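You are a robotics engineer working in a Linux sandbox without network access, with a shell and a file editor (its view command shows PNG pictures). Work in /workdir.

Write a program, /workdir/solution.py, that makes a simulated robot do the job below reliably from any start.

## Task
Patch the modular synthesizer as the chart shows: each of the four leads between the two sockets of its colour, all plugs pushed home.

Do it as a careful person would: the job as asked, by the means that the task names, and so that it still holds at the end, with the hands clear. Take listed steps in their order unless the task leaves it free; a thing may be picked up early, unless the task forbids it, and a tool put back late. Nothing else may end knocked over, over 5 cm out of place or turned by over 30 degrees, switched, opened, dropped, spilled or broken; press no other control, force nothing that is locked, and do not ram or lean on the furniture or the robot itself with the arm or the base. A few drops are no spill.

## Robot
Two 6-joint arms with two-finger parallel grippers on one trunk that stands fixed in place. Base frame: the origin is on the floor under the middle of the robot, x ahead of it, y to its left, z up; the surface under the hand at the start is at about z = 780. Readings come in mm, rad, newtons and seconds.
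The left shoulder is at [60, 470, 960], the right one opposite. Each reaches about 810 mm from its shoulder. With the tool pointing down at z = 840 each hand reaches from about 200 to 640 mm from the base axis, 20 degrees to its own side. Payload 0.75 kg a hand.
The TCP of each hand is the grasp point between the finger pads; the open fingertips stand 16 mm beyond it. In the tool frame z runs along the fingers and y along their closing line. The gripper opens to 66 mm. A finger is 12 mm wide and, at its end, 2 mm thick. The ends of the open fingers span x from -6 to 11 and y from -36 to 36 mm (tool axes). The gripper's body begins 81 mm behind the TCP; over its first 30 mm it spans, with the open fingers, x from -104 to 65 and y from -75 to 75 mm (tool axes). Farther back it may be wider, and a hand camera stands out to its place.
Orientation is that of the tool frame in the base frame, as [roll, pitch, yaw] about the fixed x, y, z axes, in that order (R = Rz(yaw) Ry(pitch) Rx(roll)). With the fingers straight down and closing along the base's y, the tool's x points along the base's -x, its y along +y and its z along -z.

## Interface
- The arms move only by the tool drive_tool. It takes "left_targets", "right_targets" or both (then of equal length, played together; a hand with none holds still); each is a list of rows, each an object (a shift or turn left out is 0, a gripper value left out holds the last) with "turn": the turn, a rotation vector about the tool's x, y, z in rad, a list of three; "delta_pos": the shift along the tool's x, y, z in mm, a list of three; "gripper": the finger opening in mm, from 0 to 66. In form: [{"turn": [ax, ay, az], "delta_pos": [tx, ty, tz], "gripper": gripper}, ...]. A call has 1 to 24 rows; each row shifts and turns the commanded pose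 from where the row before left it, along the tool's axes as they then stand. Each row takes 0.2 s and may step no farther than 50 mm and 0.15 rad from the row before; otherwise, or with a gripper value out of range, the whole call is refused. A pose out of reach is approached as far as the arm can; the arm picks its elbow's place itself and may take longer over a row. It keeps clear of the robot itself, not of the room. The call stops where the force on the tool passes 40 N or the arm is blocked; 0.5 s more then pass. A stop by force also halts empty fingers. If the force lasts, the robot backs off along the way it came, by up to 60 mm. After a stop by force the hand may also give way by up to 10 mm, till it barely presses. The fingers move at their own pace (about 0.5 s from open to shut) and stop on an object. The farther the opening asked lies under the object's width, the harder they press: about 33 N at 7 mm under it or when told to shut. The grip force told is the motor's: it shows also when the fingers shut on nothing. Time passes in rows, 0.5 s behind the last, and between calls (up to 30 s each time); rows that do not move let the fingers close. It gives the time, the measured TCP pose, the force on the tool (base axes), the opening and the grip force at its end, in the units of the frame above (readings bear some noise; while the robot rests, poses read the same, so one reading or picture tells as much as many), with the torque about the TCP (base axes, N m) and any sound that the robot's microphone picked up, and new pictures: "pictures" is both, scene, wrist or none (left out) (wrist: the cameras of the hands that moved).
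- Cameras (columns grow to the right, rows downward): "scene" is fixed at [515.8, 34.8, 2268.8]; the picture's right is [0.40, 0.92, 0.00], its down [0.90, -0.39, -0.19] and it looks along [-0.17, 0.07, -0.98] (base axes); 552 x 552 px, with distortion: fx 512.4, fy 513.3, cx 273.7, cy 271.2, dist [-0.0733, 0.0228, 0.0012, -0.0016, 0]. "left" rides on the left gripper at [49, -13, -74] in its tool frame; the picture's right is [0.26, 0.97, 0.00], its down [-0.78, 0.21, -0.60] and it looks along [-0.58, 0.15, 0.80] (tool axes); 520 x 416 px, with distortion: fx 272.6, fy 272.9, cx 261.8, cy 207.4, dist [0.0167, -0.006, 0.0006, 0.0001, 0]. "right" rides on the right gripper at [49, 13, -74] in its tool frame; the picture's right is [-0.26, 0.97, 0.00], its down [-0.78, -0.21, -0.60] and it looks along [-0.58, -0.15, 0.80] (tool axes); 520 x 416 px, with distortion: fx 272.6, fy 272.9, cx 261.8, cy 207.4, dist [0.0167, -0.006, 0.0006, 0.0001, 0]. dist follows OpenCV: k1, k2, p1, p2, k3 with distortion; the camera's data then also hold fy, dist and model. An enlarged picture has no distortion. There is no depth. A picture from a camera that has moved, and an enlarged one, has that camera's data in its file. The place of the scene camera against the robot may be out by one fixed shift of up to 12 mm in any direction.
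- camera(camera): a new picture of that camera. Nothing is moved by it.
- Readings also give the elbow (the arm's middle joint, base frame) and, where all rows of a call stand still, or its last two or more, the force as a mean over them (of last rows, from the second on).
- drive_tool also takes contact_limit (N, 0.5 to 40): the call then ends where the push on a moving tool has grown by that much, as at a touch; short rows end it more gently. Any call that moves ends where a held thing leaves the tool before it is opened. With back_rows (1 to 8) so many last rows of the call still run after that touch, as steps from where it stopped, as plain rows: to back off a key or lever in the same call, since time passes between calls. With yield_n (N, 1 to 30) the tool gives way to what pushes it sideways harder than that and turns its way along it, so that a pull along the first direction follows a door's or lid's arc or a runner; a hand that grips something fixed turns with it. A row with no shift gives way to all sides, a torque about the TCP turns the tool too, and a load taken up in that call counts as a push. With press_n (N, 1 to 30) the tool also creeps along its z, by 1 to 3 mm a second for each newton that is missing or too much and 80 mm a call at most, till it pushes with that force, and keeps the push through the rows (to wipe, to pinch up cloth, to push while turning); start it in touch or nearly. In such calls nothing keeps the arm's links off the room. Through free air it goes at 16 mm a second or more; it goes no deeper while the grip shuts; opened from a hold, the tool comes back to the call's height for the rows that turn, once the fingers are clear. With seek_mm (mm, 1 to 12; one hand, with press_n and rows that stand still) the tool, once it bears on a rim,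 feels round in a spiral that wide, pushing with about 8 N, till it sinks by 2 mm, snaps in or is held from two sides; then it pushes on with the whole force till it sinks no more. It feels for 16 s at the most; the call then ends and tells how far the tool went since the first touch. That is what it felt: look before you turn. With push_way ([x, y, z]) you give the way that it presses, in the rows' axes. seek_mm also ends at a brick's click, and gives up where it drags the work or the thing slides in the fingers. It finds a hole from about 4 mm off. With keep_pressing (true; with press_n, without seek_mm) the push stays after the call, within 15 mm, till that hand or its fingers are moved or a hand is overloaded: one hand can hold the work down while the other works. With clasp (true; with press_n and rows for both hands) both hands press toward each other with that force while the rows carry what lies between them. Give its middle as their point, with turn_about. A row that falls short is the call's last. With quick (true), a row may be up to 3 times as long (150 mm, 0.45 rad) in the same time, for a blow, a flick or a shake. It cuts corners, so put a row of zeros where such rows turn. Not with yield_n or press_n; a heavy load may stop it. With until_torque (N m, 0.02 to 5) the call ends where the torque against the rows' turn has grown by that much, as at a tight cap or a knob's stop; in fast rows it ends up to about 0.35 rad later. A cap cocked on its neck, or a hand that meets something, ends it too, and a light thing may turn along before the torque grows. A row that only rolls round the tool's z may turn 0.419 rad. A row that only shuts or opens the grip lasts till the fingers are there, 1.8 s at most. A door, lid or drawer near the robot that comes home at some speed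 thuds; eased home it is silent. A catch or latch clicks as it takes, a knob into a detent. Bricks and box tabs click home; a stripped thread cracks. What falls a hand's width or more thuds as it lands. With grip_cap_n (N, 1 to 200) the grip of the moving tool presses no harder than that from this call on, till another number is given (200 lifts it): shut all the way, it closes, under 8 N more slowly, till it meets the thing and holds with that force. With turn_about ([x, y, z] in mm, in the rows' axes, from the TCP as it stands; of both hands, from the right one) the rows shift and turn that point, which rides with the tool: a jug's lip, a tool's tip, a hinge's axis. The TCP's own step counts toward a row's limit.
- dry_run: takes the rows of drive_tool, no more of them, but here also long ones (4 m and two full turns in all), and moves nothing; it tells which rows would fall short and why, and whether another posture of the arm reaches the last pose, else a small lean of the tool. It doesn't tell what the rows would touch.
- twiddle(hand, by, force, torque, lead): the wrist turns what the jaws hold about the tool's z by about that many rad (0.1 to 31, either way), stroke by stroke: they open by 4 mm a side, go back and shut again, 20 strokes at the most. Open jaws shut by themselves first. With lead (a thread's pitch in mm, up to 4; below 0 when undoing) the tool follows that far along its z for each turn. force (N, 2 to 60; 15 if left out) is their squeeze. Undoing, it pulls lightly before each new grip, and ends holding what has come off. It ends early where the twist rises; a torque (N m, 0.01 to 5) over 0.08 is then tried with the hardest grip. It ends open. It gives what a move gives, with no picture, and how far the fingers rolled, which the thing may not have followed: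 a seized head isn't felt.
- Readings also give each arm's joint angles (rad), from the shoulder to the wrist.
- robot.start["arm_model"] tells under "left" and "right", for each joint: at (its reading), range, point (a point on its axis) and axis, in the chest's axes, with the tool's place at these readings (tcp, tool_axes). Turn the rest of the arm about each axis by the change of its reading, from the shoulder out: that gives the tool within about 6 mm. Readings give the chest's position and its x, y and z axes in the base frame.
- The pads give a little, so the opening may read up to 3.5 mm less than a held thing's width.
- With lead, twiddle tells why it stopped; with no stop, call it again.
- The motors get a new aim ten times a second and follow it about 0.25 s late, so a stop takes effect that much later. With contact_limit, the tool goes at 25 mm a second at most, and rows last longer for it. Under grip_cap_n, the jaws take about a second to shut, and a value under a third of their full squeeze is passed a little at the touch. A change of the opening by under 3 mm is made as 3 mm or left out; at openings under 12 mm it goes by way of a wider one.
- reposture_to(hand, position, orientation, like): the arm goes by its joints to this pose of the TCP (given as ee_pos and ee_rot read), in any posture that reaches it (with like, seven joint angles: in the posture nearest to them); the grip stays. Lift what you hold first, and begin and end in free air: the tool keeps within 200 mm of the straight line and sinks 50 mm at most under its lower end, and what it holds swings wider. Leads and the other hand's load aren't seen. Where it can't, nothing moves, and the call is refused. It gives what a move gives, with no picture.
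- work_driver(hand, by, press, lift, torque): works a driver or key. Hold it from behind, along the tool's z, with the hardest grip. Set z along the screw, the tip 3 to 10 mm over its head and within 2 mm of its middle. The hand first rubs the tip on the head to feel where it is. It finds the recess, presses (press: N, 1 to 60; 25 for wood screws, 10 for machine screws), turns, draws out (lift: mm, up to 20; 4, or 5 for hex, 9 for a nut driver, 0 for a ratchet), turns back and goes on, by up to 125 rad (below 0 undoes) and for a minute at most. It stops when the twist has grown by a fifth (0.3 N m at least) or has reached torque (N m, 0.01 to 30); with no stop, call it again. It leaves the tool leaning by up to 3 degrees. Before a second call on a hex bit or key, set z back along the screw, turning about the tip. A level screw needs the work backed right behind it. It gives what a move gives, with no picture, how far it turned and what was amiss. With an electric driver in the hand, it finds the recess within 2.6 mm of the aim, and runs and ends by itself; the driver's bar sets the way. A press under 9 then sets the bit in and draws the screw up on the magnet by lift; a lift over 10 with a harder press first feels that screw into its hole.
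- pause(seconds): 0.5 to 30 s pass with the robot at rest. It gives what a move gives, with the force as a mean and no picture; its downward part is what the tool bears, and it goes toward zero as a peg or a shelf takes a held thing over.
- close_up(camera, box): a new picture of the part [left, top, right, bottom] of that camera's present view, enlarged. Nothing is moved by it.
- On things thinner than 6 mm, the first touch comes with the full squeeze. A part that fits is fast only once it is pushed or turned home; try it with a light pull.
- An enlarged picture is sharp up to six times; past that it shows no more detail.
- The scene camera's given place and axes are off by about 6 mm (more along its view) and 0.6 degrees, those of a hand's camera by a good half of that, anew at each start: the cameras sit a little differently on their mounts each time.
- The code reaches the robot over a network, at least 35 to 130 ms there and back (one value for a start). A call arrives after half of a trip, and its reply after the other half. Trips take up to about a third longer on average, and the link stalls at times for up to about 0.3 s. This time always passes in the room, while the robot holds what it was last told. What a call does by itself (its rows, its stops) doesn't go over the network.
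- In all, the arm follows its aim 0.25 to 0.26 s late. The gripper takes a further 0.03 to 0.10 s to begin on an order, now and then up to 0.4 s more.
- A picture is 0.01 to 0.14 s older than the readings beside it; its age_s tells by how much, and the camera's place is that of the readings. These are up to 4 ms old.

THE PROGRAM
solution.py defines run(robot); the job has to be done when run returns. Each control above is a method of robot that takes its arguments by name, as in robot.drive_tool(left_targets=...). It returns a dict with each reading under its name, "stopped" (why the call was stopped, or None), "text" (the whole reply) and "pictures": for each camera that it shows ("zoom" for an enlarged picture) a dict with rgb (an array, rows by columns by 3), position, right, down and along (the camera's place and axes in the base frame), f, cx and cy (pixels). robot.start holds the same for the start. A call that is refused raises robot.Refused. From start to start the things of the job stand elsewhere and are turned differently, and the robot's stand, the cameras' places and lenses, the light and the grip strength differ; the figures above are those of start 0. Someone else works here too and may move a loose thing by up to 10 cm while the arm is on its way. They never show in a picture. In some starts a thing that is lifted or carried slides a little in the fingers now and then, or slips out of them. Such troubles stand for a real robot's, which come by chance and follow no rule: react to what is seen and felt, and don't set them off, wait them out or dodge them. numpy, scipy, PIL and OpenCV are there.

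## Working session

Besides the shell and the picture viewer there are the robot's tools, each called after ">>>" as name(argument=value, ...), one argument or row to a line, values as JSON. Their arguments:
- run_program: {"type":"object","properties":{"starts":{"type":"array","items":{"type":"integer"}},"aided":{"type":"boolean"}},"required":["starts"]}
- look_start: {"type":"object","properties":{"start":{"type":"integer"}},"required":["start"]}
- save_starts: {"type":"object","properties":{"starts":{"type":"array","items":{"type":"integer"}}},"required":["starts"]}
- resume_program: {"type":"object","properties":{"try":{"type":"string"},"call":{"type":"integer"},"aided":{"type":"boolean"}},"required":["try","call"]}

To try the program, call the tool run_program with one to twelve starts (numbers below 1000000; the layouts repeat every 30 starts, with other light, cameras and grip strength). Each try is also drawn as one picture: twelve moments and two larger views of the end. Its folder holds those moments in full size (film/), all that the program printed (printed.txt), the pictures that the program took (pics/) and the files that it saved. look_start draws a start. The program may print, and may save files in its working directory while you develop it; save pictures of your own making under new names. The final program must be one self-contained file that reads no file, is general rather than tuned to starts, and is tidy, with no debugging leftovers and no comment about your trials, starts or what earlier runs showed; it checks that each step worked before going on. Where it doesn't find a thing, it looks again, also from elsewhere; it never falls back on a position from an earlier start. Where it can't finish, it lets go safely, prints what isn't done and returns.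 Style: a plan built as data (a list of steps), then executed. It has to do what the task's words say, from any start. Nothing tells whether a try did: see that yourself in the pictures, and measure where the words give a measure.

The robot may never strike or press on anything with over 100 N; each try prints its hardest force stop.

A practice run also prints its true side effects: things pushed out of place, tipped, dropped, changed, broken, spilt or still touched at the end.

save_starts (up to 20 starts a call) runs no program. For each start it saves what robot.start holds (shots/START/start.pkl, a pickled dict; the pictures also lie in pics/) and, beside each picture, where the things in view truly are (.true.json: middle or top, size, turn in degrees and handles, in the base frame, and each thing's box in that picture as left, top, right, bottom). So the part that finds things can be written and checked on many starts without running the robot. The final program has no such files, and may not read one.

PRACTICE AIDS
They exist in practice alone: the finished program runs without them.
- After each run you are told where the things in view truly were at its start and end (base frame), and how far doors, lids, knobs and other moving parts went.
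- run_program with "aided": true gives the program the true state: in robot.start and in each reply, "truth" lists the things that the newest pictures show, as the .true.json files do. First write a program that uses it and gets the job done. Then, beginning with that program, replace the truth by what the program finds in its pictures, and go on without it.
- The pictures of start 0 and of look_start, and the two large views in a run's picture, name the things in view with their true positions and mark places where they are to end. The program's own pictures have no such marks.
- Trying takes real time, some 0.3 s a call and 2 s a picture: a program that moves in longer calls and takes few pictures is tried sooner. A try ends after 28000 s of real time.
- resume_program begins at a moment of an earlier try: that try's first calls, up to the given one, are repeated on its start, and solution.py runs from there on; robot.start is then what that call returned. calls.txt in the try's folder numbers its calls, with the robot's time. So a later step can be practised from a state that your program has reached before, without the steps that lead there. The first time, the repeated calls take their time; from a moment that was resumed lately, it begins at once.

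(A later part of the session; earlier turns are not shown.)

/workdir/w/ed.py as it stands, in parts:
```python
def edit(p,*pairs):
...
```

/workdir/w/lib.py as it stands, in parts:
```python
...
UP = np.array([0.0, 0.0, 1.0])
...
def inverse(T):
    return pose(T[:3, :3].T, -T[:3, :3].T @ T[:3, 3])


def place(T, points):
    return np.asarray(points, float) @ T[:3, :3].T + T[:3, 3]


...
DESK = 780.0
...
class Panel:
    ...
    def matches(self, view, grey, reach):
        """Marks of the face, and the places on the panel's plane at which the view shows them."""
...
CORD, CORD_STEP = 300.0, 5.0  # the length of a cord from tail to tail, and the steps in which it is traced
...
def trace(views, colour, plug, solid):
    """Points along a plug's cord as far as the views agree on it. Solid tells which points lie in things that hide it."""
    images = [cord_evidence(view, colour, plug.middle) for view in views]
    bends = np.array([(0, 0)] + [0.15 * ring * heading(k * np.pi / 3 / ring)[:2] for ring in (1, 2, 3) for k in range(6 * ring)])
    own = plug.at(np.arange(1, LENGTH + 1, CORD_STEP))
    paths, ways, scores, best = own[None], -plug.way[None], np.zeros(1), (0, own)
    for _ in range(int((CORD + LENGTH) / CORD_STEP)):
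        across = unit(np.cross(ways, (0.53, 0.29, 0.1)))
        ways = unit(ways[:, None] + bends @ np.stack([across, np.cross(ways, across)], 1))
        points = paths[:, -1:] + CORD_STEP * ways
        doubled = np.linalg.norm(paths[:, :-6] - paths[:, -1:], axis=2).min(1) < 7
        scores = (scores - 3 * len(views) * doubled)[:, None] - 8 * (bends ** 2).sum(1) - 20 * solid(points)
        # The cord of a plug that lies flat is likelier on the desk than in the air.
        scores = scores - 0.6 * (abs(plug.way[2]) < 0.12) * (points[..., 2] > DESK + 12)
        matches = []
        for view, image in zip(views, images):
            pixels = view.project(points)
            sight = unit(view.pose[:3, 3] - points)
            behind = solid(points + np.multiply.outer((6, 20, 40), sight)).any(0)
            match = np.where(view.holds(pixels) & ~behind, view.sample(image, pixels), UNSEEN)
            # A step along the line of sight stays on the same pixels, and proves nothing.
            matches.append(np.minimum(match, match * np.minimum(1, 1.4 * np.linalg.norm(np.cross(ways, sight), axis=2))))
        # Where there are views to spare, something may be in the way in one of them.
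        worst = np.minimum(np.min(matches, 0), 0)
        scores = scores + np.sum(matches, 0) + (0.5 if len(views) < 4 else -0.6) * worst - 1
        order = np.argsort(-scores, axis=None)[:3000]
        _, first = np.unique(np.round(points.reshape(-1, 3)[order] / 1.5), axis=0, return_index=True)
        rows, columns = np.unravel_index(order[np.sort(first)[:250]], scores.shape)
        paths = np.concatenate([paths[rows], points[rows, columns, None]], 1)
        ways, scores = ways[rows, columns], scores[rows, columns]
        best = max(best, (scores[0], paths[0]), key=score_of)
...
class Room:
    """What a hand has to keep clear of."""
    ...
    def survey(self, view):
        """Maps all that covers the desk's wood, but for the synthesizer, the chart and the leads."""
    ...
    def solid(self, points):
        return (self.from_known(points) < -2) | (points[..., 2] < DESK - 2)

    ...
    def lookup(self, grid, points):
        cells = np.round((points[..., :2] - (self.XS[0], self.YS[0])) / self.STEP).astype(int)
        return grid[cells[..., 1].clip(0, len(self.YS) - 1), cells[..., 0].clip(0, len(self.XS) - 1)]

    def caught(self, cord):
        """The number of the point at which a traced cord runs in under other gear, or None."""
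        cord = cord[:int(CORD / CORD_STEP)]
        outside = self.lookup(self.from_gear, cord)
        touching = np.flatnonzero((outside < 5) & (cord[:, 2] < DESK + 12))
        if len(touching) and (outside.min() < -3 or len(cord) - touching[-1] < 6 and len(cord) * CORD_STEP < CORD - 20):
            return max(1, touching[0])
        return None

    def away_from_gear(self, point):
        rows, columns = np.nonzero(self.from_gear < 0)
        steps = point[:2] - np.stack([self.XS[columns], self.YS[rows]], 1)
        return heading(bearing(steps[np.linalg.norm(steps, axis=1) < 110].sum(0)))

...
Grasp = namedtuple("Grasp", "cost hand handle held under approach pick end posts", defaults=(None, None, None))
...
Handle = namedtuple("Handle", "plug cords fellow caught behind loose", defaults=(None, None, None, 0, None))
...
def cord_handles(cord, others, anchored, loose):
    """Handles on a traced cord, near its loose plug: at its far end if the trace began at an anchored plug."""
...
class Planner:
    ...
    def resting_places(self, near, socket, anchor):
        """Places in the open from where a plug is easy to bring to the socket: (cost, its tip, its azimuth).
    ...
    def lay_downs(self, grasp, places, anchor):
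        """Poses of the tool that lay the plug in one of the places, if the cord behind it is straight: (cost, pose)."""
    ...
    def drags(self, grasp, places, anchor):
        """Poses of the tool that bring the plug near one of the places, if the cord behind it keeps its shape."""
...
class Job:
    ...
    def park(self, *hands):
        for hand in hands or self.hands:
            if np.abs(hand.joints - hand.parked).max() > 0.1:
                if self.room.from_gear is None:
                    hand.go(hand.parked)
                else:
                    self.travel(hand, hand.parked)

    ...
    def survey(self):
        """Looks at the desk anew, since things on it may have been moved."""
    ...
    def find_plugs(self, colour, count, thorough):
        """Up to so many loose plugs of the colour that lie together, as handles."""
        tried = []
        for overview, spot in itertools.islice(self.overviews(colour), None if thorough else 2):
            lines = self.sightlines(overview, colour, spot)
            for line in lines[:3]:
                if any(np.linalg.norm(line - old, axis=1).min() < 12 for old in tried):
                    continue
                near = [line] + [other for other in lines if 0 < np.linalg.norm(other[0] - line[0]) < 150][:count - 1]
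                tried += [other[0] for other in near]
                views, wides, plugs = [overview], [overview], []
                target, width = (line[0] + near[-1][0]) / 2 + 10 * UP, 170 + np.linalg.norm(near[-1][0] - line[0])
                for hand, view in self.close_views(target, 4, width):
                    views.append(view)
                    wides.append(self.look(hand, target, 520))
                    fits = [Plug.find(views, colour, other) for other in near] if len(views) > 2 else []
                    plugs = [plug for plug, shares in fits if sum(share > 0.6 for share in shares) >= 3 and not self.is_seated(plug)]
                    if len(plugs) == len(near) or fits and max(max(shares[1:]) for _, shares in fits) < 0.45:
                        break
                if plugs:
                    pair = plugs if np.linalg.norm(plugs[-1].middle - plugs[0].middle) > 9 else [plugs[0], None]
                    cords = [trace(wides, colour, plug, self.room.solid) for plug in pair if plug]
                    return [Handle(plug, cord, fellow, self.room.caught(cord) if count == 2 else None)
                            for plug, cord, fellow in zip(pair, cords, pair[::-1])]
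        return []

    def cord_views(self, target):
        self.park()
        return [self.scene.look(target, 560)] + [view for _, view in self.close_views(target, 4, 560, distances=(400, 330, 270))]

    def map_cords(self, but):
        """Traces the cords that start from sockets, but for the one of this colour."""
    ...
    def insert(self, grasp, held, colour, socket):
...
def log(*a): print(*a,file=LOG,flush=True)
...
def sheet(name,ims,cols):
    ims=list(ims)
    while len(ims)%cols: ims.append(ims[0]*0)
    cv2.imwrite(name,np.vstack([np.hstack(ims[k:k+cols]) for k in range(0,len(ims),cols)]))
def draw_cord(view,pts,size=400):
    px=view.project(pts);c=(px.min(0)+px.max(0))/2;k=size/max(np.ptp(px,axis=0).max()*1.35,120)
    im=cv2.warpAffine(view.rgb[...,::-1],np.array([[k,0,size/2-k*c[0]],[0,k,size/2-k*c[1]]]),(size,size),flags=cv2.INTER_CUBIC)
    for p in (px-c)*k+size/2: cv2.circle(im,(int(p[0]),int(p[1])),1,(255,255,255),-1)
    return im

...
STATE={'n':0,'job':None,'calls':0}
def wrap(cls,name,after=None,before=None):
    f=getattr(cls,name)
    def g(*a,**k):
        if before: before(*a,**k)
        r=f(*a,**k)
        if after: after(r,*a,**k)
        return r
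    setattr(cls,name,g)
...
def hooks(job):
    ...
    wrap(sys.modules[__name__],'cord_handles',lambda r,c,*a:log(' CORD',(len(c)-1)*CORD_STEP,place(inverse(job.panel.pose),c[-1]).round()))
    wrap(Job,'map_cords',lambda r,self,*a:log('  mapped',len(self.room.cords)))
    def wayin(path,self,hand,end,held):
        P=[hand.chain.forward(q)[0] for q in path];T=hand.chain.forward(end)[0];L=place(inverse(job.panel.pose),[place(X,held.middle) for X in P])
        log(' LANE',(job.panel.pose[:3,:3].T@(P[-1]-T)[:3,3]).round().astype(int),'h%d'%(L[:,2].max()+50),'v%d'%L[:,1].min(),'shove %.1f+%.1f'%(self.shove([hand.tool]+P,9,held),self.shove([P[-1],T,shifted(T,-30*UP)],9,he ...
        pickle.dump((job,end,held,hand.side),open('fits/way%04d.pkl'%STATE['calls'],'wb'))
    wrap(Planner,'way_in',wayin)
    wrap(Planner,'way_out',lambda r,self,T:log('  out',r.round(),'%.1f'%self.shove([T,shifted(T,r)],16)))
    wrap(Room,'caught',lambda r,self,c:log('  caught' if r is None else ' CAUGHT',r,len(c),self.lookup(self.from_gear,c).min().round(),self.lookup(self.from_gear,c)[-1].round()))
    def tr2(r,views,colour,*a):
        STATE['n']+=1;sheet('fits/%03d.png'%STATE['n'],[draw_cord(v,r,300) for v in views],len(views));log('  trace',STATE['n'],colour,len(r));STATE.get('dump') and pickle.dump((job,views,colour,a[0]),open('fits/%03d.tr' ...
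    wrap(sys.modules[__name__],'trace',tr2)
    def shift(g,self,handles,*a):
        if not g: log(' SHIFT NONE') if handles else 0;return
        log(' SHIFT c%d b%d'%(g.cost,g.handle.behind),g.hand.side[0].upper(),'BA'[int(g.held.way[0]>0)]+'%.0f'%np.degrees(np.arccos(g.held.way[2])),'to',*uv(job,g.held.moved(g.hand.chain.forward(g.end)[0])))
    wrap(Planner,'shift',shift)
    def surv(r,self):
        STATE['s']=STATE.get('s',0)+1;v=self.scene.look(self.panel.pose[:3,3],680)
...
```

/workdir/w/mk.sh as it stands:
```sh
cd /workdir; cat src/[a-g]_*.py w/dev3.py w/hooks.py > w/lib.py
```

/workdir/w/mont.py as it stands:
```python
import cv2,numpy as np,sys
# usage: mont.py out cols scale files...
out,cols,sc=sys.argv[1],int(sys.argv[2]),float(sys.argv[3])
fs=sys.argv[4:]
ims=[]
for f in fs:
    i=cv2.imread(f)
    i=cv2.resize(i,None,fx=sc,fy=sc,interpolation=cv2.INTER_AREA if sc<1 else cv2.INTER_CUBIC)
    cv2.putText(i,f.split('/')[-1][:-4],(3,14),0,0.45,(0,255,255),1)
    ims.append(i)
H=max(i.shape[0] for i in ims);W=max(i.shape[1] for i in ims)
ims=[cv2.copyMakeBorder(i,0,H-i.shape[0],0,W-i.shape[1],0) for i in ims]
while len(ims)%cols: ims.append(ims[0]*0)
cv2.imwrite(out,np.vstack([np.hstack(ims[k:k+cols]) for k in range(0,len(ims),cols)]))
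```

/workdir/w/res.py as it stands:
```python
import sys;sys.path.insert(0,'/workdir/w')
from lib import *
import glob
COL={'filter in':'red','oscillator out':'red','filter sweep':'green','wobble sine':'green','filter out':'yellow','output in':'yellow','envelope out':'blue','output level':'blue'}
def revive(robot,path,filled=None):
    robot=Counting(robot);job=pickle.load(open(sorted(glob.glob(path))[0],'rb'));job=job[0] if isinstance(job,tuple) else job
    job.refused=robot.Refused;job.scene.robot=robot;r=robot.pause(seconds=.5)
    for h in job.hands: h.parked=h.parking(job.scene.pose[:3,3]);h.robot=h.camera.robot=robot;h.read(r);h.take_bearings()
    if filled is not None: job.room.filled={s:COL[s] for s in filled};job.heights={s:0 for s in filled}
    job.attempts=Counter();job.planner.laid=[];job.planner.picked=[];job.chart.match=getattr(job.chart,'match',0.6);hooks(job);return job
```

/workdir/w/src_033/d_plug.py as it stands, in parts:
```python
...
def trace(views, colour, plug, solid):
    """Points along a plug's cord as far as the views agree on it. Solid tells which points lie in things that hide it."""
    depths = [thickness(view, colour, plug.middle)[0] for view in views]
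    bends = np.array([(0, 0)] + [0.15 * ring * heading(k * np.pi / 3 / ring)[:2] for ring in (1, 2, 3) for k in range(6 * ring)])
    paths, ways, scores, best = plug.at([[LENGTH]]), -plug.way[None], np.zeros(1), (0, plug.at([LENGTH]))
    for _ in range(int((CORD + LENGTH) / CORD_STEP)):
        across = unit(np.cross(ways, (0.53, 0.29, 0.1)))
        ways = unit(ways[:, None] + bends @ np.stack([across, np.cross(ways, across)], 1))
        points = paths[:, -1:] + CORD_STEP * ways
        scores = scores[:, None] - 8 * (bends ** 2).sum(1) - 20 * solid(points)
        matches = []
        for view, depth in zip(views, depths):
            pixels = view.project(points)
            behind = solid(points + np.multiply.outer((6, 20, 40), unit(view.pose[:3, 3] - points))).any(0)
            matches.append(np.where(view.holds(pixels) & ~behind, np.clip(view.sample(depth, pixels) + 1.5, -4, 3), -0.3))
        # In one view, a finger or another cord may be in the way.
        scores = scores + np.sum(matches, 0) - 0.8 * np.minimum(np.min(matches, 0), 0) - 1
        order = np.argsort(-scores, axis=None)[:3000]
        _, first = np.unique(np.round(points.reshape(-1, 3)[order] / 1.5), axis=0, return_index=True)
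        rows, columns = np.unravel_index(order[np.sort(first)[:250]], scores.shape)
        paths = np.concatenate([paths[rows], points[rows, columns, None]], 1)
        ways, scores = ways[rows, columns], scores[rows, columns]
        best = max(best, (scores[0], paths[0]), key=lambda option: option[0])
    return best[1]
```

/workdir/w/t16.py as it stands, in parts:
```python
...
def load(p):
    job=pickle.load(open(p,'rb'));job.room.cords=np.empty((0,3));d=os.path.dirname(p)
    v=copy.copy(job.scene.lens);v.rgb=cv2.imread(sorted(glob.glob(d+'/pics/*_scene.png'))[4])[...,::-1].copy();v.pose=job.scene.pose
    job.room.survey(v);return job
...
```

View /tmp/m.png

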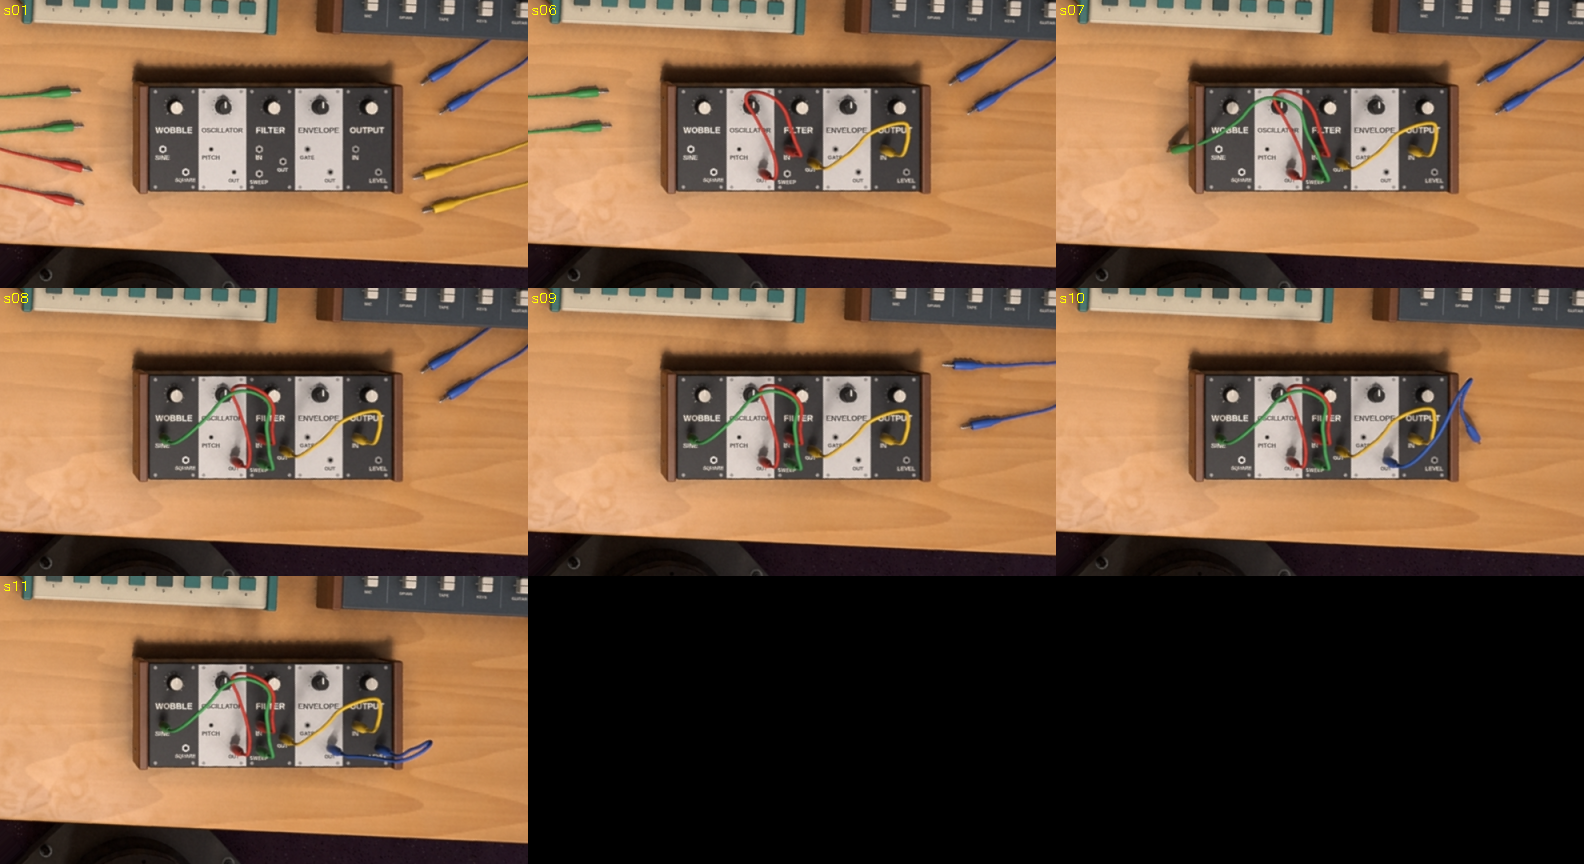

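```bash
cd /workdir; cat > /tmp/e.py <<'E'
import sys;sys.path.insert(0,'/workdir/w')
from ed import edit
edit('src/e_room.py',(("    def caught(self, cord):","    def away_from_gear"),'''    def caught(self, cords):
        """For the traces from the ends of a loose lead, the number of the point at which each runs under other gear, or None."""
        broken = all(len(cord) * CORD_STEP < CORD - 20 for cord in cords)
        for cord in cords:
            outside = np.where(cord[:, 2] < DESK + 15, self.lookup(self.from_gear, cord), np.inf)[:int(CORD / CORD_STEP)]
            if broken and outside[-1] < 40:
                yield max(1, len(cord) - 1)
            else:
                yield max(1, np.argmax(outside < 5)) if outside.min() < -3 else None

'''))
edit('src/g_job.py',('''                    return [Handle(plug, cord, fellow, self.room.caught(cord) if count == 2 else None)
                            for plug, cord, fellow in zip(pair, cords, pair[::-1])]
''','''                    caught = self.room.caught(cords) if count == 2 else [None]
                    return [Handle(*parts) for parts in zip(pair, cords, pair[::-1], caught)]
'''))
edit('src/d_plug.py',('''        doubled = np.linalg.norm(paths[:, :-6] - paths[:, -1:], axis=2).min(1) < 7
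        scores = (scores - 3 * len(views) * doubled)[:, None] - 8 * (bends ** 2).sum(1) - 20 * solid(points)
''','''        scores = scores[:, None] - 8 * (bends ** 2).sum(1) - 20 * solid(points)
'''),('''            # A step along the line of sight stays on the same pixels, and proves nothing.
            matches.append(np.minimum(match, match * np.minimum(1, 1.4 * np.linalg.norm(np.cross(ways, sight), axis=2))))
''','''            # Pixels that the path has used already prove nothing, nor does a step along the line of sight.
            apart = np.linalg.norm(np.cross(paths[:, :-3] - paths[:, -1:], sight[:, :1]), axis=2).min(1, keepdims=True)
            fresh = np.minimum(1, 1.4 * np.linalg.norm(np.cross(ways, sight), axis=2)) * (apart > 5)
            matches.append(np.minimum(match, match * fresh))
'''))
edit('w/hooks.py',("""    wrap(Room,'caught',lambda r,self,c:log('  caught' if r is None else ' CAUGHT',r,len(c),self.lookup(self.from_gear,c).min().round(),self.lookup(self.from_gear,c)[-1].round()))
""","""    def ca(r,self,cs):
        for r,c in zip(_caught(self,cs),cs): log('  caught' if r is None else ' CAUGHT',r,len(c),self.lookup(self.from_gear,c).min().round(),self.lookup(self.from_gear,c)[-1].round())
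    _caught=Room.caught;wrap(Room,'caught',ca)
"""))
E
python /tmp/e.py; cp w/lib.py w/lib_old.py; sh w/mk.sh
cat > /tmp/t.py <<'E'
import sys;sys.path.insert(0,'/workdir/w')
from lib import *
import lib_old,glob,time
ims=[]
for f in sorted(glob.glob('/workdir/runs/*/fits/*.tr')):
    job,views,colour,plug=pickle.load(open(f,'rb'))
    t=time.time();a=lib_old.trace(views,colour,plug,job.room.solid);t1=time.time();b=trace(views,colour,plug,job.room.solid);t2=time.time()
    print(f[14:],len(a),len(b),'%.1f %.1f'%(t1-t,t2-t1),'zmax',a[:,2].max().round(),b[:,2].max().round(),list(job.room.caught([b])))
E
cd /tmp; python t.py
```

```text
036_start8/fits/005.tr 36 36 1.2 1.2 zmax 785.0 785.0 [35]
036_start8/fits/006.tr 71 15 1.2 1.3 zmax 823.0 785.0 [14]
036_start8/fits/012.tr 71 71 1.2 1.3 zmax 823.0 823.0 [None]
036_start8/fits/018.tr 71 71 1.2 1.2 zmax 821.0 821.0 [None]
046_start159/fits/009.tr 69 69 1.2 1.3 zmax 788.0 788.0 [None]
046_start159/fits/010.tr 71 70 1.2 1.2 zmax 791.0 788.0 [None]
046_start159/fits/015.tr 44 44 1.2 1.3 zmax 792.0 792.0 [None]
046_start159/fits/016.tr 68 68 1.2 1.3 zmax 785.0 785.0 [None]
046_start159/fits/021.tr 68 68 1.2 1.2 zmax 789.0 787.0 [None]
046_start159/fits/022.tr 68 68 1.1 1.2 zmax 791.0 791.0 [None]
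046_start159/fits/027.tr 68 68 1.2 1.2 zmax 791.0 791.0 [None]
046_start159/fits/028.tr 68 68 1.2 1.3 zmax 788.0 788.0 [None]
```

```bash
cd /workdir; df -h /workdir | tail -1; du -sh runs; cat > solution.py <<'E'
import sys;sys.path.insert(0,'/workdir/w')
from res import *
def run(robot):
    robot.start['pictures']={}
    job=revive(robot,'/workdir/runs/047_start38/job0760.pkl');STATE['dump']=1
    job.survey();job.map_cords('green')
    hs=job.find_plugs('green',2,True)
    views=job.cord_views(hs[0].plug.middle+20*UP)
    pickle.dump((job,hs,views),open('state.pkl','wb'))
    job.park()
E
```

```text
/dev/vda        252G   17G   65G  21% /
15G	runs
```

>>> resume_program(
  try="047_start38",
  call=760,
)

```text
start 38: the program ran to its end; ended at 1661 s after 34 calls; force stops 0; side effects: none; picture: runs/048_start38/film.png
truly, at the start (base frame, mm): red patch lead middle [477.0, 245.0, 783.0]; red patch plug middle [445.0, 152.0, 785.0], turned -166.0 degrees; red patch plug middle [489.0, 147.0, 785.0], turned -168.0 degrees; green patch lead middle [627.0, 215.0, 783.0]; green patch plug middle [555.0, 147.0, 785.0], turned 159.0 degrees; green patch plug middle [592.0, 123.0, 785.0], turned -73.0 degrees; yellow patch lead middle [415.0, -427.0, 783.0]; yellow patch plug middle [434.0, -330.0, 785.0], turned 164.0 degrees; yellow patch plug middle [474.0, -348.0, 785.0], turned 175.0 degrees; blue patch lead middle [572.0, -428.0, 783.0]; blue patch plug middle [525.0, -341.0, 785.0], turned -120.0 degrees; blue patch plug middle [567.0, -329.0, 785.0], turned -146.0 degrees; wobble knob middle [577.0, 31.0, 838.0], turned to -0.0 degrees (shut -135.0, open 135.0); oscillator knob middle [573.0, -28.0, 838.0], turned to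 -0.0 degrees (shut -135.0, open 135.0); output knob middle [563.0, -205.0, 838.0], turned to -0.0 degrees (shut -135.0, open 135.0); modular synthesizer middle [530.0, -84.0, 806.0], turned -93.0 degrees
truly, at the end (base frame, mm): red patch lead middle [533.0, -1.0, 868.0]; red patch plug middle [493.0, -37.0, 842.0], turned 101.0 degrees; red patch plug middle [519.0, -70.0, 842.0], turned 157.0 degrees; green patch lead middle [613.0, 58.0, 838.0]; green patch plug middle [596.0, 88.0, 802.0], turned -62.0 degrees; green patch plug middle [570.0, 81.0, 799.0], turned -2.0 degrees; yellow patch lead middle [534.0, -144.0, 930.0]; yellow patch plug middle [512.0, -188.0, 842.0], turned 52.0 degrees; yellow patch plug middle [502.0, -98.0, 842.0], turned -23.0 degrees; blue patch lead middle [508.0, -188.0, 933.0]; blue patch plug middle [482.0, -214.0, 842.0], turned 81.0 degrees; blue patch plug middle [486.0, -155.0, 842.0], turned -26.0 degrees
truly, parts that move: wobble knob turns from -135 (shut) to 135 (open) degrees: -0 at the start, -0 to -0 on the way, 0 at the end; oscillator knob turns from -135 (shut) to 135 (open) degrees: -0 at the start, -0 to -0 on the way, -0 at the end; output knob turns from -135 (shut) to 135 (open) degrees: -0 at the start, -0 to -0 on the way, -0 at the end; envelope knob turns from -135 (shut) to 135 (open) degrees: -0 at the start, -0 to -0 on the way, -0 at the end; filter knob turns from -135 (shut) to 135 (open) degrees: -0 at the start, -0 to -0 on the way, -0 at the end; step five button slides from 0 (shut) to 3 (open) mm: -0 at the start, -0 to -0 on the way, -0 at the end; step four button slides from 0 (shut) to 3 (open) mm: -0 at the start, -0 to -0 on the way, -0 at the end; step three button slides from 0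 (shut) to 3 (open) mm: -0 at the start, -0 to -0 on the way, -0 at the end
```

```bash
cd /workdir; cat runs/048_start38/log.txt | grep -v locate | cut -c1-200; cat > /tmp/t.py <<'E'
import sys;sys.path.insert(0,'/workdir/w')
from lib import *
import lib_old,glob,time
for f in sorted(glob.glob('/workdir/runs/048*/fits/*.tr')):
    job,views,colour,plug=pickle.load(open(f,'rb'))
    a=lib_old.trace(views,colour,plug,job.room.solid);b=trace(views,colour,plug,job.room.solid)
    print(f[14:],colour,len(a),len(b),'zmax',a[:,2].max().round(),b[:,2].max().round(),cKDTree(a).query(b)[0].max().round(1))
job,hs,views=pickle.load(open('/workdir/runs/048_start38/state.pkl','rb'))
P=job.planner;loose=hs[0].plug
cord=trace(views,'green',loose,job.room.solid)
sheet('/tmp/m.png',[draw_cord(v,cord,340) for v in views],len(views))
print(place(inverse(job.panel.pose),cord)[::3].round())
places=P.resting_places(loose.middle,'filter sweep',None);print(len(places))
for h in cord_handles(cord,job.room.cords,False,loose):
    picks=[Grasp(c,hand,h,*r) for hand,side,deg in itertools.product(job.hands,(-1,1),(45,60,75,90)) for c,*r in P.picks(hand,h,side,deg)]
    fin=[g for g in picks if g.cost<np.inf]
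    g=min(fin,key=cost_of,default=None)
    print(h.behind,place(inverse(job.panel.pose),h.plug.middle).round(),len(picks),len(fin),g and (round(g.cost,1),len(P.lay_downs(g,places,None)),len(P.drags(g,places,None))))
E
cd /tmp; python t.py
```

```text
SURVEY 1
  trace 1 red 67
  trace 2 yellow 68
  trace 3 blue 69
  mapped 204
  fit 4 sightlines green [-121.1   68.1  -48.1] [ 0.6   0.25 -0.76] moved [-1.17  2.39 -1.13] 6.3 deg [0.5]
  fit 5 sightlines green [-164.5   34.4  -35.1] [-0.16 -0.76 -0.63] moved [-0.15  0.23 -0.1 ] 0.4 deg [0.82]
  fit 6 sightlines green [-168.5   59.   -47.3] [-0.25 -0.07 -0.96] moved [-0.91  0.46 -0.29] 3.1 deg [0.64]
  fit 7 find green [-167.7   32.5  -28.8] [-0.07 -0.67 -0.73] moved [0.81 0.53 0.48] 2.4 deg [0.87 0.89 0.95]
  fit 8 find green [-175.4   56.8  -25.9] [-0.48 -0.24 -0.85] moved [ 0.15 -0.1   0.14] 1.7 deg [0.63 0.99 0.8 ]
  fit 9 find green [-175.4   56.8  -26. ] [-0.48 -0.24 -0.85] moved [-0.08 -0.18  0.71] 3.4 deg [0.64 0.99 0.8 ]
  trace 10 green 71
  trace 11 green 67
  caught None 71 -39.0 28.0
  caught None 67 -39.0 56.0
048_start38/fits/001.tr red 71 67 zmax 884.0 886.0 5.3
048_start38/fits/002.tr yellow 69 68 zmax 982.0 982.0 5.9
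048_start38/fits/003.tr blue 71 69 zmax 995.0 995.0 8.0
048_start38/fits/010.tr green 71 71 zmax 870.0 865.0 11.6
048_start38/fits/011.tr green 71 67 zmax 867.0 866.0 10.4
[[-166.   49.  -11.]
 [-166.   58.    0.]
 [-163.   72.    4.]
 [-159.   86.    2.]
 [-157.  100.    1.]
 [-150.  114.    1.]
 [-138.  122.    2.]
 [-124.  119.    1.]
 [-118.  105.    1.]
 [-117.   90.    2.]
 [-120.   76.    2.]
 [-129.   63.    4.]
 [-142.   56.    5.]
 [-156.   53.    9.]
 [-166.   56.   19.]
 [-164.   58.   33.]
 [-151.   59.   39.]
 [-141.   55.   29.]
 [-148.   56.   16.]
 [-160.   59.    8.]
 [-171.   57.   -1.]
 [-174.   55.  -15.]
 [-176.   52.  -29.]
 [-180.   54.  -43.]]
40
49.0 [-165.   67.    5.] 0 0 None
64.0 [-160.   81.    3.] 0 0 None
79.0 [-157.   95.    1.] 0 0 None
94.0 [-153.  110.    1.] 0 0 None
109.0 [-143.  120.    1.] 0 0 None
124.0 [-129.  121.    1.] 0 0 None
139.0 [-119.  110.    1.] 0 0 None
154.0 [-117.   95.    2.] 0 0 None
169.0 [-119.   81.    2.] 0 0 None
```

View /tmp/m.png

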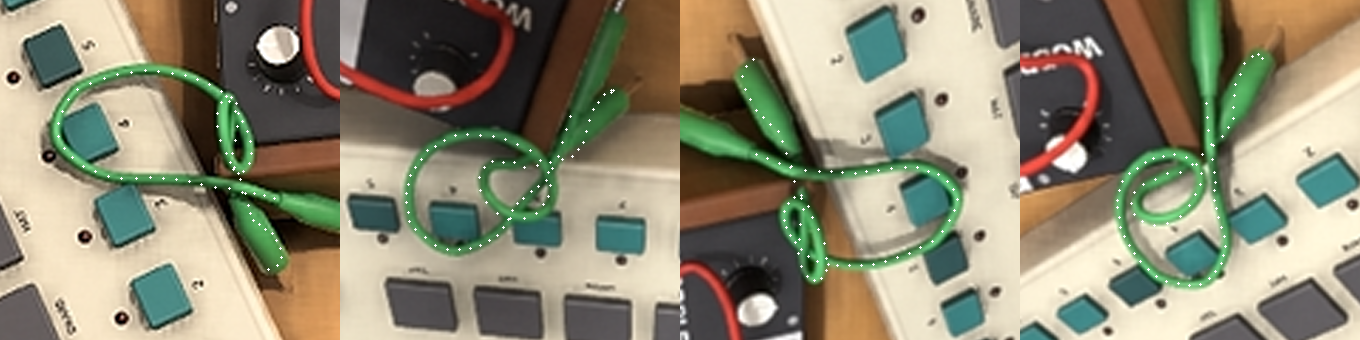

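```bash
cd /workdir; head -40 runs/047_start122/log.txt | cut -c1-160; grep -n "locate chart\|TROUBLE\|SURVEY" runs/047_start122/log.txt | sed -n 1,45p | tail -28; sed -n '/STEP red filter in/,/STEP red oscillator/p' runs/047_start37/log.txt | grep "edge\|STOP\|held" | tail -22 | cut -c1-200
```

```text
  locate panel 0.89 [ 439.4  -118.16  830.  ]
  locate panel 0.85 [ 442.07 -114.87  830.  ]
  locate 39 [ 10.47   7.91 -12.21] [-0.86  0.3  -0.83]
  locate chart 0.79 [379.66 468.78 835.  ] False
  locate chart 0.77 [380.6  470.28 835.  ] False
  locate chart 0.59 [609.04  36.55 835.  ] False
  locate chart 0.56 [607.98  36.79 835.  ] False
  locate chart 0.59 [137.76 282.09 835.  ] False
  locate chart 0.59 [137.76 280.59 835.  ] False
  locate chart 0.62 [387.28 462.   835.  ] False
  locate chart 0.78 [380.68 469.31 835.  ] False
  locate chart 0.56 [323.26 245.18 835.  ] False
  locate chart 0.22 [371.11 267.7  835.  ] False
  locate chart 0.51 [ 26.   431.04 835.  ] False
  locate chart 0.24 [  9.   355.78 835.  ] False
  locate chart 0.57 [ 56.22 107.93 835.  ] False
  locate chart 0.30 [ 55.36 205.12 835.  ] False
  locate chart 0.52 [630.16 -44.63 835.  ] False
  locate chart 0.41 [618.93  -0.2  835.  ] False
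  locate chart 0.54 [ 608.48 -520.28  835.  ] False
  locate chart 0.34 [ 493.62 -443.56  835.  ] False
  locate chart 0.44 [ 355.47 -487.41  835.  ] False
  locate chart 0.32 [ 418.41 -630.83  835.  ] False
  locate chart 0.49 [  89.17 -767.91  835.  ] False
  locate chart 0.41 [  10.45 -748.77  835.  ] False
  locate chart 0.49 [ 323.35 -296.95  835.  ] False
  locate chart 0.27 [ 265.51 -298.71  835.  ] False
  locate chart 0.56 [ 187.37 -313.58  835.  ] False
  locate chart 0.03 [ 212.89 -307.32  835.  ] False
  locate chart 0.44 [626.23  53.07 835.  ] False
  locate chart 0.56 [608.26  37.06 835.  ] False
  locate chart 0.53 [  43.32 -128.53  835.  ] False
  locate chart 0.33 [  64.15 -219.53  835.  ] False
  locate chart 0.79 [380.39 468.31 835.  ] False
  NOLOC 0 [0. 0. 0.] [0. 0. 0.]
  NOLOC 0 [0. 0. 0.] [0. 0. 0.]
  locate 40 [ 9.27 -3.88 -3.81] [ 2.59 -0.27 -4.84]
  NOLOC 0 [0. 0. 0.] [0. 0. 0.]
  NOLOC 0 [0. 0. 0.] [0. 0. 0.]
  NOLOC 0 [0. 0. 0.] [0. 0. 0.]
21:  locate chart 0.34 [ 493.62 -443.56  835.  ] False
22:  locate chart 0.44 [ 355.47 -487.41  835.  ] False
23:  locate chart 0.32 [ 418.41 -630.83  835.  ] False
24:  locate chart 0.49 [  89.17 -767.91  835.  ] False
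25:  locate chart 0.41 [  10.45 -748.77  835.  ] False
26:  locate chart 0.49 [ 323.35 -296.95  835.  ] False
27:  locate chart 0.27 [ 265.51 -298.71  835.  ] False
28:  locate chart 0.56 [ 187.37 -313.58  835.  ] False
29:  locate chart 0.03 [ 212.89 -307.32  835.  ] False
30:  locate chart 0.44 [626.23  53.07 835.  ] False
31:  locate chart 0.56 [608.26  37.06 835.  ] False
32:  locate chart 0.53 [  43.32 -128.53  835.  ] False
33:  locate chart 0.33 [  64.15 -219.53  835.  ] False
34:  locate chart 0.79 [380.39 468.31 835.  ] False
116:  locate chart 0.79 [380.39 468.31 835.  ] False
117:SURVEY 1
118:  locate chart 0.77 [380.28 469.28 835.  ] False
119:  locate chart 0.63 [383.81 472.71 835.  ] False
120:  locate chart 0.71 [381.53 464.57 835.  ] False
121:  locate chart 0.52 [380.42 476.73 835.  ] False
122:  locate chart 0.64 [376.63 459.98 835.  ] False
123: TROUBLE the chart cannot be read ['attempt', 'read_chart']
125:  locate chart 0.79 [380.27 469.3  835.  ] False
126:SURVEY 2
127:  locate chart 0.78 [380.16 470.28 835.  ] False
128:  locate chart 0.63 [383.63 472.19 835.  ] False
129:  locate chart 0.70 [383.01 463.77 835.  ] True
146:  locate chart 0.79 [380.11 468.79 835.  ] False
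   edge F0 miss [-0.46 -0.4   0.39] z 834.8 rot [-1.15  2.49  4.1 ] F [-0.3  1.8  0.1]  
   edge F0 miss [-0.53  0.    0.03] z 832.4 rot [2.94 4.27 2.19] F [-0.3 -0.3  1.6]  
   edge F0 miss [-0.33  0.04  0.15] z 830.0 rot [4.16 3.68 4.48] F [1.3 0.  1.5]  
   edge F2 miss [ 0.44 -0.73  1.88] z 829.4 rot [-2.72 -4.07  1.6 ] F [-1.6  1.4  7.4]  
   edge F2 miss [ 0.44 -0.72  2.5 ] z 829.4 rot [-2.15 -4.55  0.31] F [-2.   2.4  6.9]  
   edge F2 miss [ 0.91 -1.14  2.56] z 829.5 rot [-7.35 -3.2  -4.6 ] F [-0.9 -0.5  8.7]  
   edge F2 miss [-0.87 -1.3   1.88] z 829.4 rot [-6.81  2.23 -2.29] F [-4.4  8.6  5.9]  
   edge F2 miss [-0.16 -2.03  0.27] z 827.6 rot [-5.59  0.31 -6.29] F [ 3.6 -7.8  0.7]  
   edge F2 miss [ 1.58 -1.97  1.92] z 827.5 rot [-8.43 -3.35 -8.41] F [ 3.  -8.2  1.1]  
   edge F2 miss [ 2.95 -0.8   1.41] z 827.0 rot [-12.4   -1.38  -5.67] F [-0.3  3.9  4.2]  
   edge F5 miss [-0.3   0.2  -2.72] z 823.2 rot [-2.58 -0.27  0.08] F [-2.3  4.9  6.3]  
   edge F7 miss [ 0.2  -0.18  0.82] z 823.0 rot [-0.92 -5.25 -2.73] F [-2.8  6.5 13. ]  
   edge F9 miss [ 0.58 -0.61  1.09] z 823.1 rot [ 0.24 -1.47  0.97] F [-4.6  8.6 15.3]  
   edge F11 miss [ 0.48 -0.36  1.01] z 823.2 rot [ 0.21 -3.92 -3.66] F [ 1.  -3.  12.8]  
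   edge F13 miss [ 0.66 -0.46  0.9 ] z 823.1 rot [-3.77  1.6   0.06] F [-4.1  7.  19.7]  
   edge F15 miss [ 0.9  -0.36  0.88] z 822.9 rot [-0.9  -2.9   0.91] F [-2.8  4.5 21.5]  
   edge F18 miss [ 0.97 -0.25  0.92] z 822.9 rot [-2.08 -4.5  -4.11] F [-0.6  0.4 23.3]  
   edge F21 miss [ 1.19 -0.08  0.99] z 822.9 rot [ 0.77 -4.47 -5.95] F [-2.8  6.9 27.6]  
   edge F24 miss [1.22 0.07 0.48] z 822.3 rot [ 1.94 -5.25 -4.58] F [-3.1  5.9 29.4]  
   edge F27 miss [ -0.95   2.07 -11.46] z 809.9 rot [14.57  6.85 -0.1 ] F [ 1.8 -1.7 27.9] SNAP 
 STOP call 240 stopped in row 1 (left hand): the force on the tool passed its limit at 41 N (the readings are from after the stop); the commanded pose is now the measured one
 TROUBLE stopped in row 1 (left hand): the force on the tool passed its limit at 41 N (the readings are from after the stop); the commanded pose is now the measured one ['edge', 'send']
```

```bash
cd /workdir; grep -h SNAP runs/047*/log.txt runs/045*/log.txt runs/039*/log.txt | awk '{print $2}' | sort | uniq -c | sort -k2.2n; ls runs/047_start122/pics/*.png | sed 's/.*\///' | sort -n | sed -n '45,75p' | tr '\n' ' '; grep -n "" runs/047_start122/calls.txt | sed -n '60,92p' | cut -c1-90
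```

```text
      1 F24
      2 F27
      4 F21
      6 F18
      9 F9
     30 F15
     75 F11
     76 F13
100_scene.png 101_zoom.png 102_zoom.png 103_zoom.png 105_zoom.png 107_zoom.png 111_zoom.png 112_zoom.png 113_zoom.png 114_zoom.png 115_scene.png 116_zoom.png 117_zoom.png 118_zoom.png 121_zoom.png 122_zoom.png 126_zoom.png 127_zoom.png 132_zoom.png 135_zoom.png 145_zoom.png 146_zoom.png 147_zoom.png 148_zoom.png 151_zoom.png 152_zoom.png 153_zoom.png 154_zoom.png 181_zoom.png 182_zoom.png 183_zoom.png 60:60 136.2 s camera
61:61 143.1 s drive_tool
62:62 146.8 s drive_tool
63:63 146.9 s camera
64:64 153.7 s drive_tool
65:65 155.6 s drive_tool
66:66 155.7 s camera
67:67 155.8 s close_up
68:68 156.5 s close_up
69:69 156.7 s close_up
70:70 161.0 s drive_tool
71:71 161.2 s close_up
72:72 165.5 s drive_tool
73:73 165.7 s close_up
74:74 171.4 s drive_tool
75:75 171.5 s close_up
76:76 177.1 s drive_tool
77:77 180.0 s drive_tool
78:78 180.1 s close_up
79:79 185.1 s drive_tool
80:80 185.2 s camera
81:81 185.4 s close_up
82:82 186.1 s close_up
83:83 186.2 s close_up
84:84 190.2 s drive_tool
85:85 190.3 s close_up
86:86 194.7 s drive_tool
87:87 194.8 s close_up
88:88 200.4 s drive_tool
89:89 201.2 s drive_tool
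90:90 201.3 s close_up
91:91 201.8 s close_up
92:92 202.1 s close_up
```

```bash
cd /workdir; ls runs/047_start122/pics/*.png | sed 's/.*\///' | sort -n | head -62 | tail -28 | tr '\n' ' '; python w/mont.py /tmp/m.png 4 0.8 $(ls runs/047_start122/pics/0[6-9]*zoom.png | sed -n '1,12p')
```

```text
076_right.png 080_right.png 084_scene.png 085_zoom.png 086_zoom.png 087_zoom.png 089_zoom.png 092_zoom.png 094_zoom.png 098_zoom.png 100_scene.png 101_zoom.png 102_zoom.png 103_zoom.png 105_zoom.png 107_zoom.png 111_zoom.png 112_zoom.png 113_zoom.png 114_zoom.png 115_scene.png 116_zoom.png 117_zoom.png 118_zoom.png 121_zoom.png 122_zoom.png 126_zoom.png 127_zoom.png 
```

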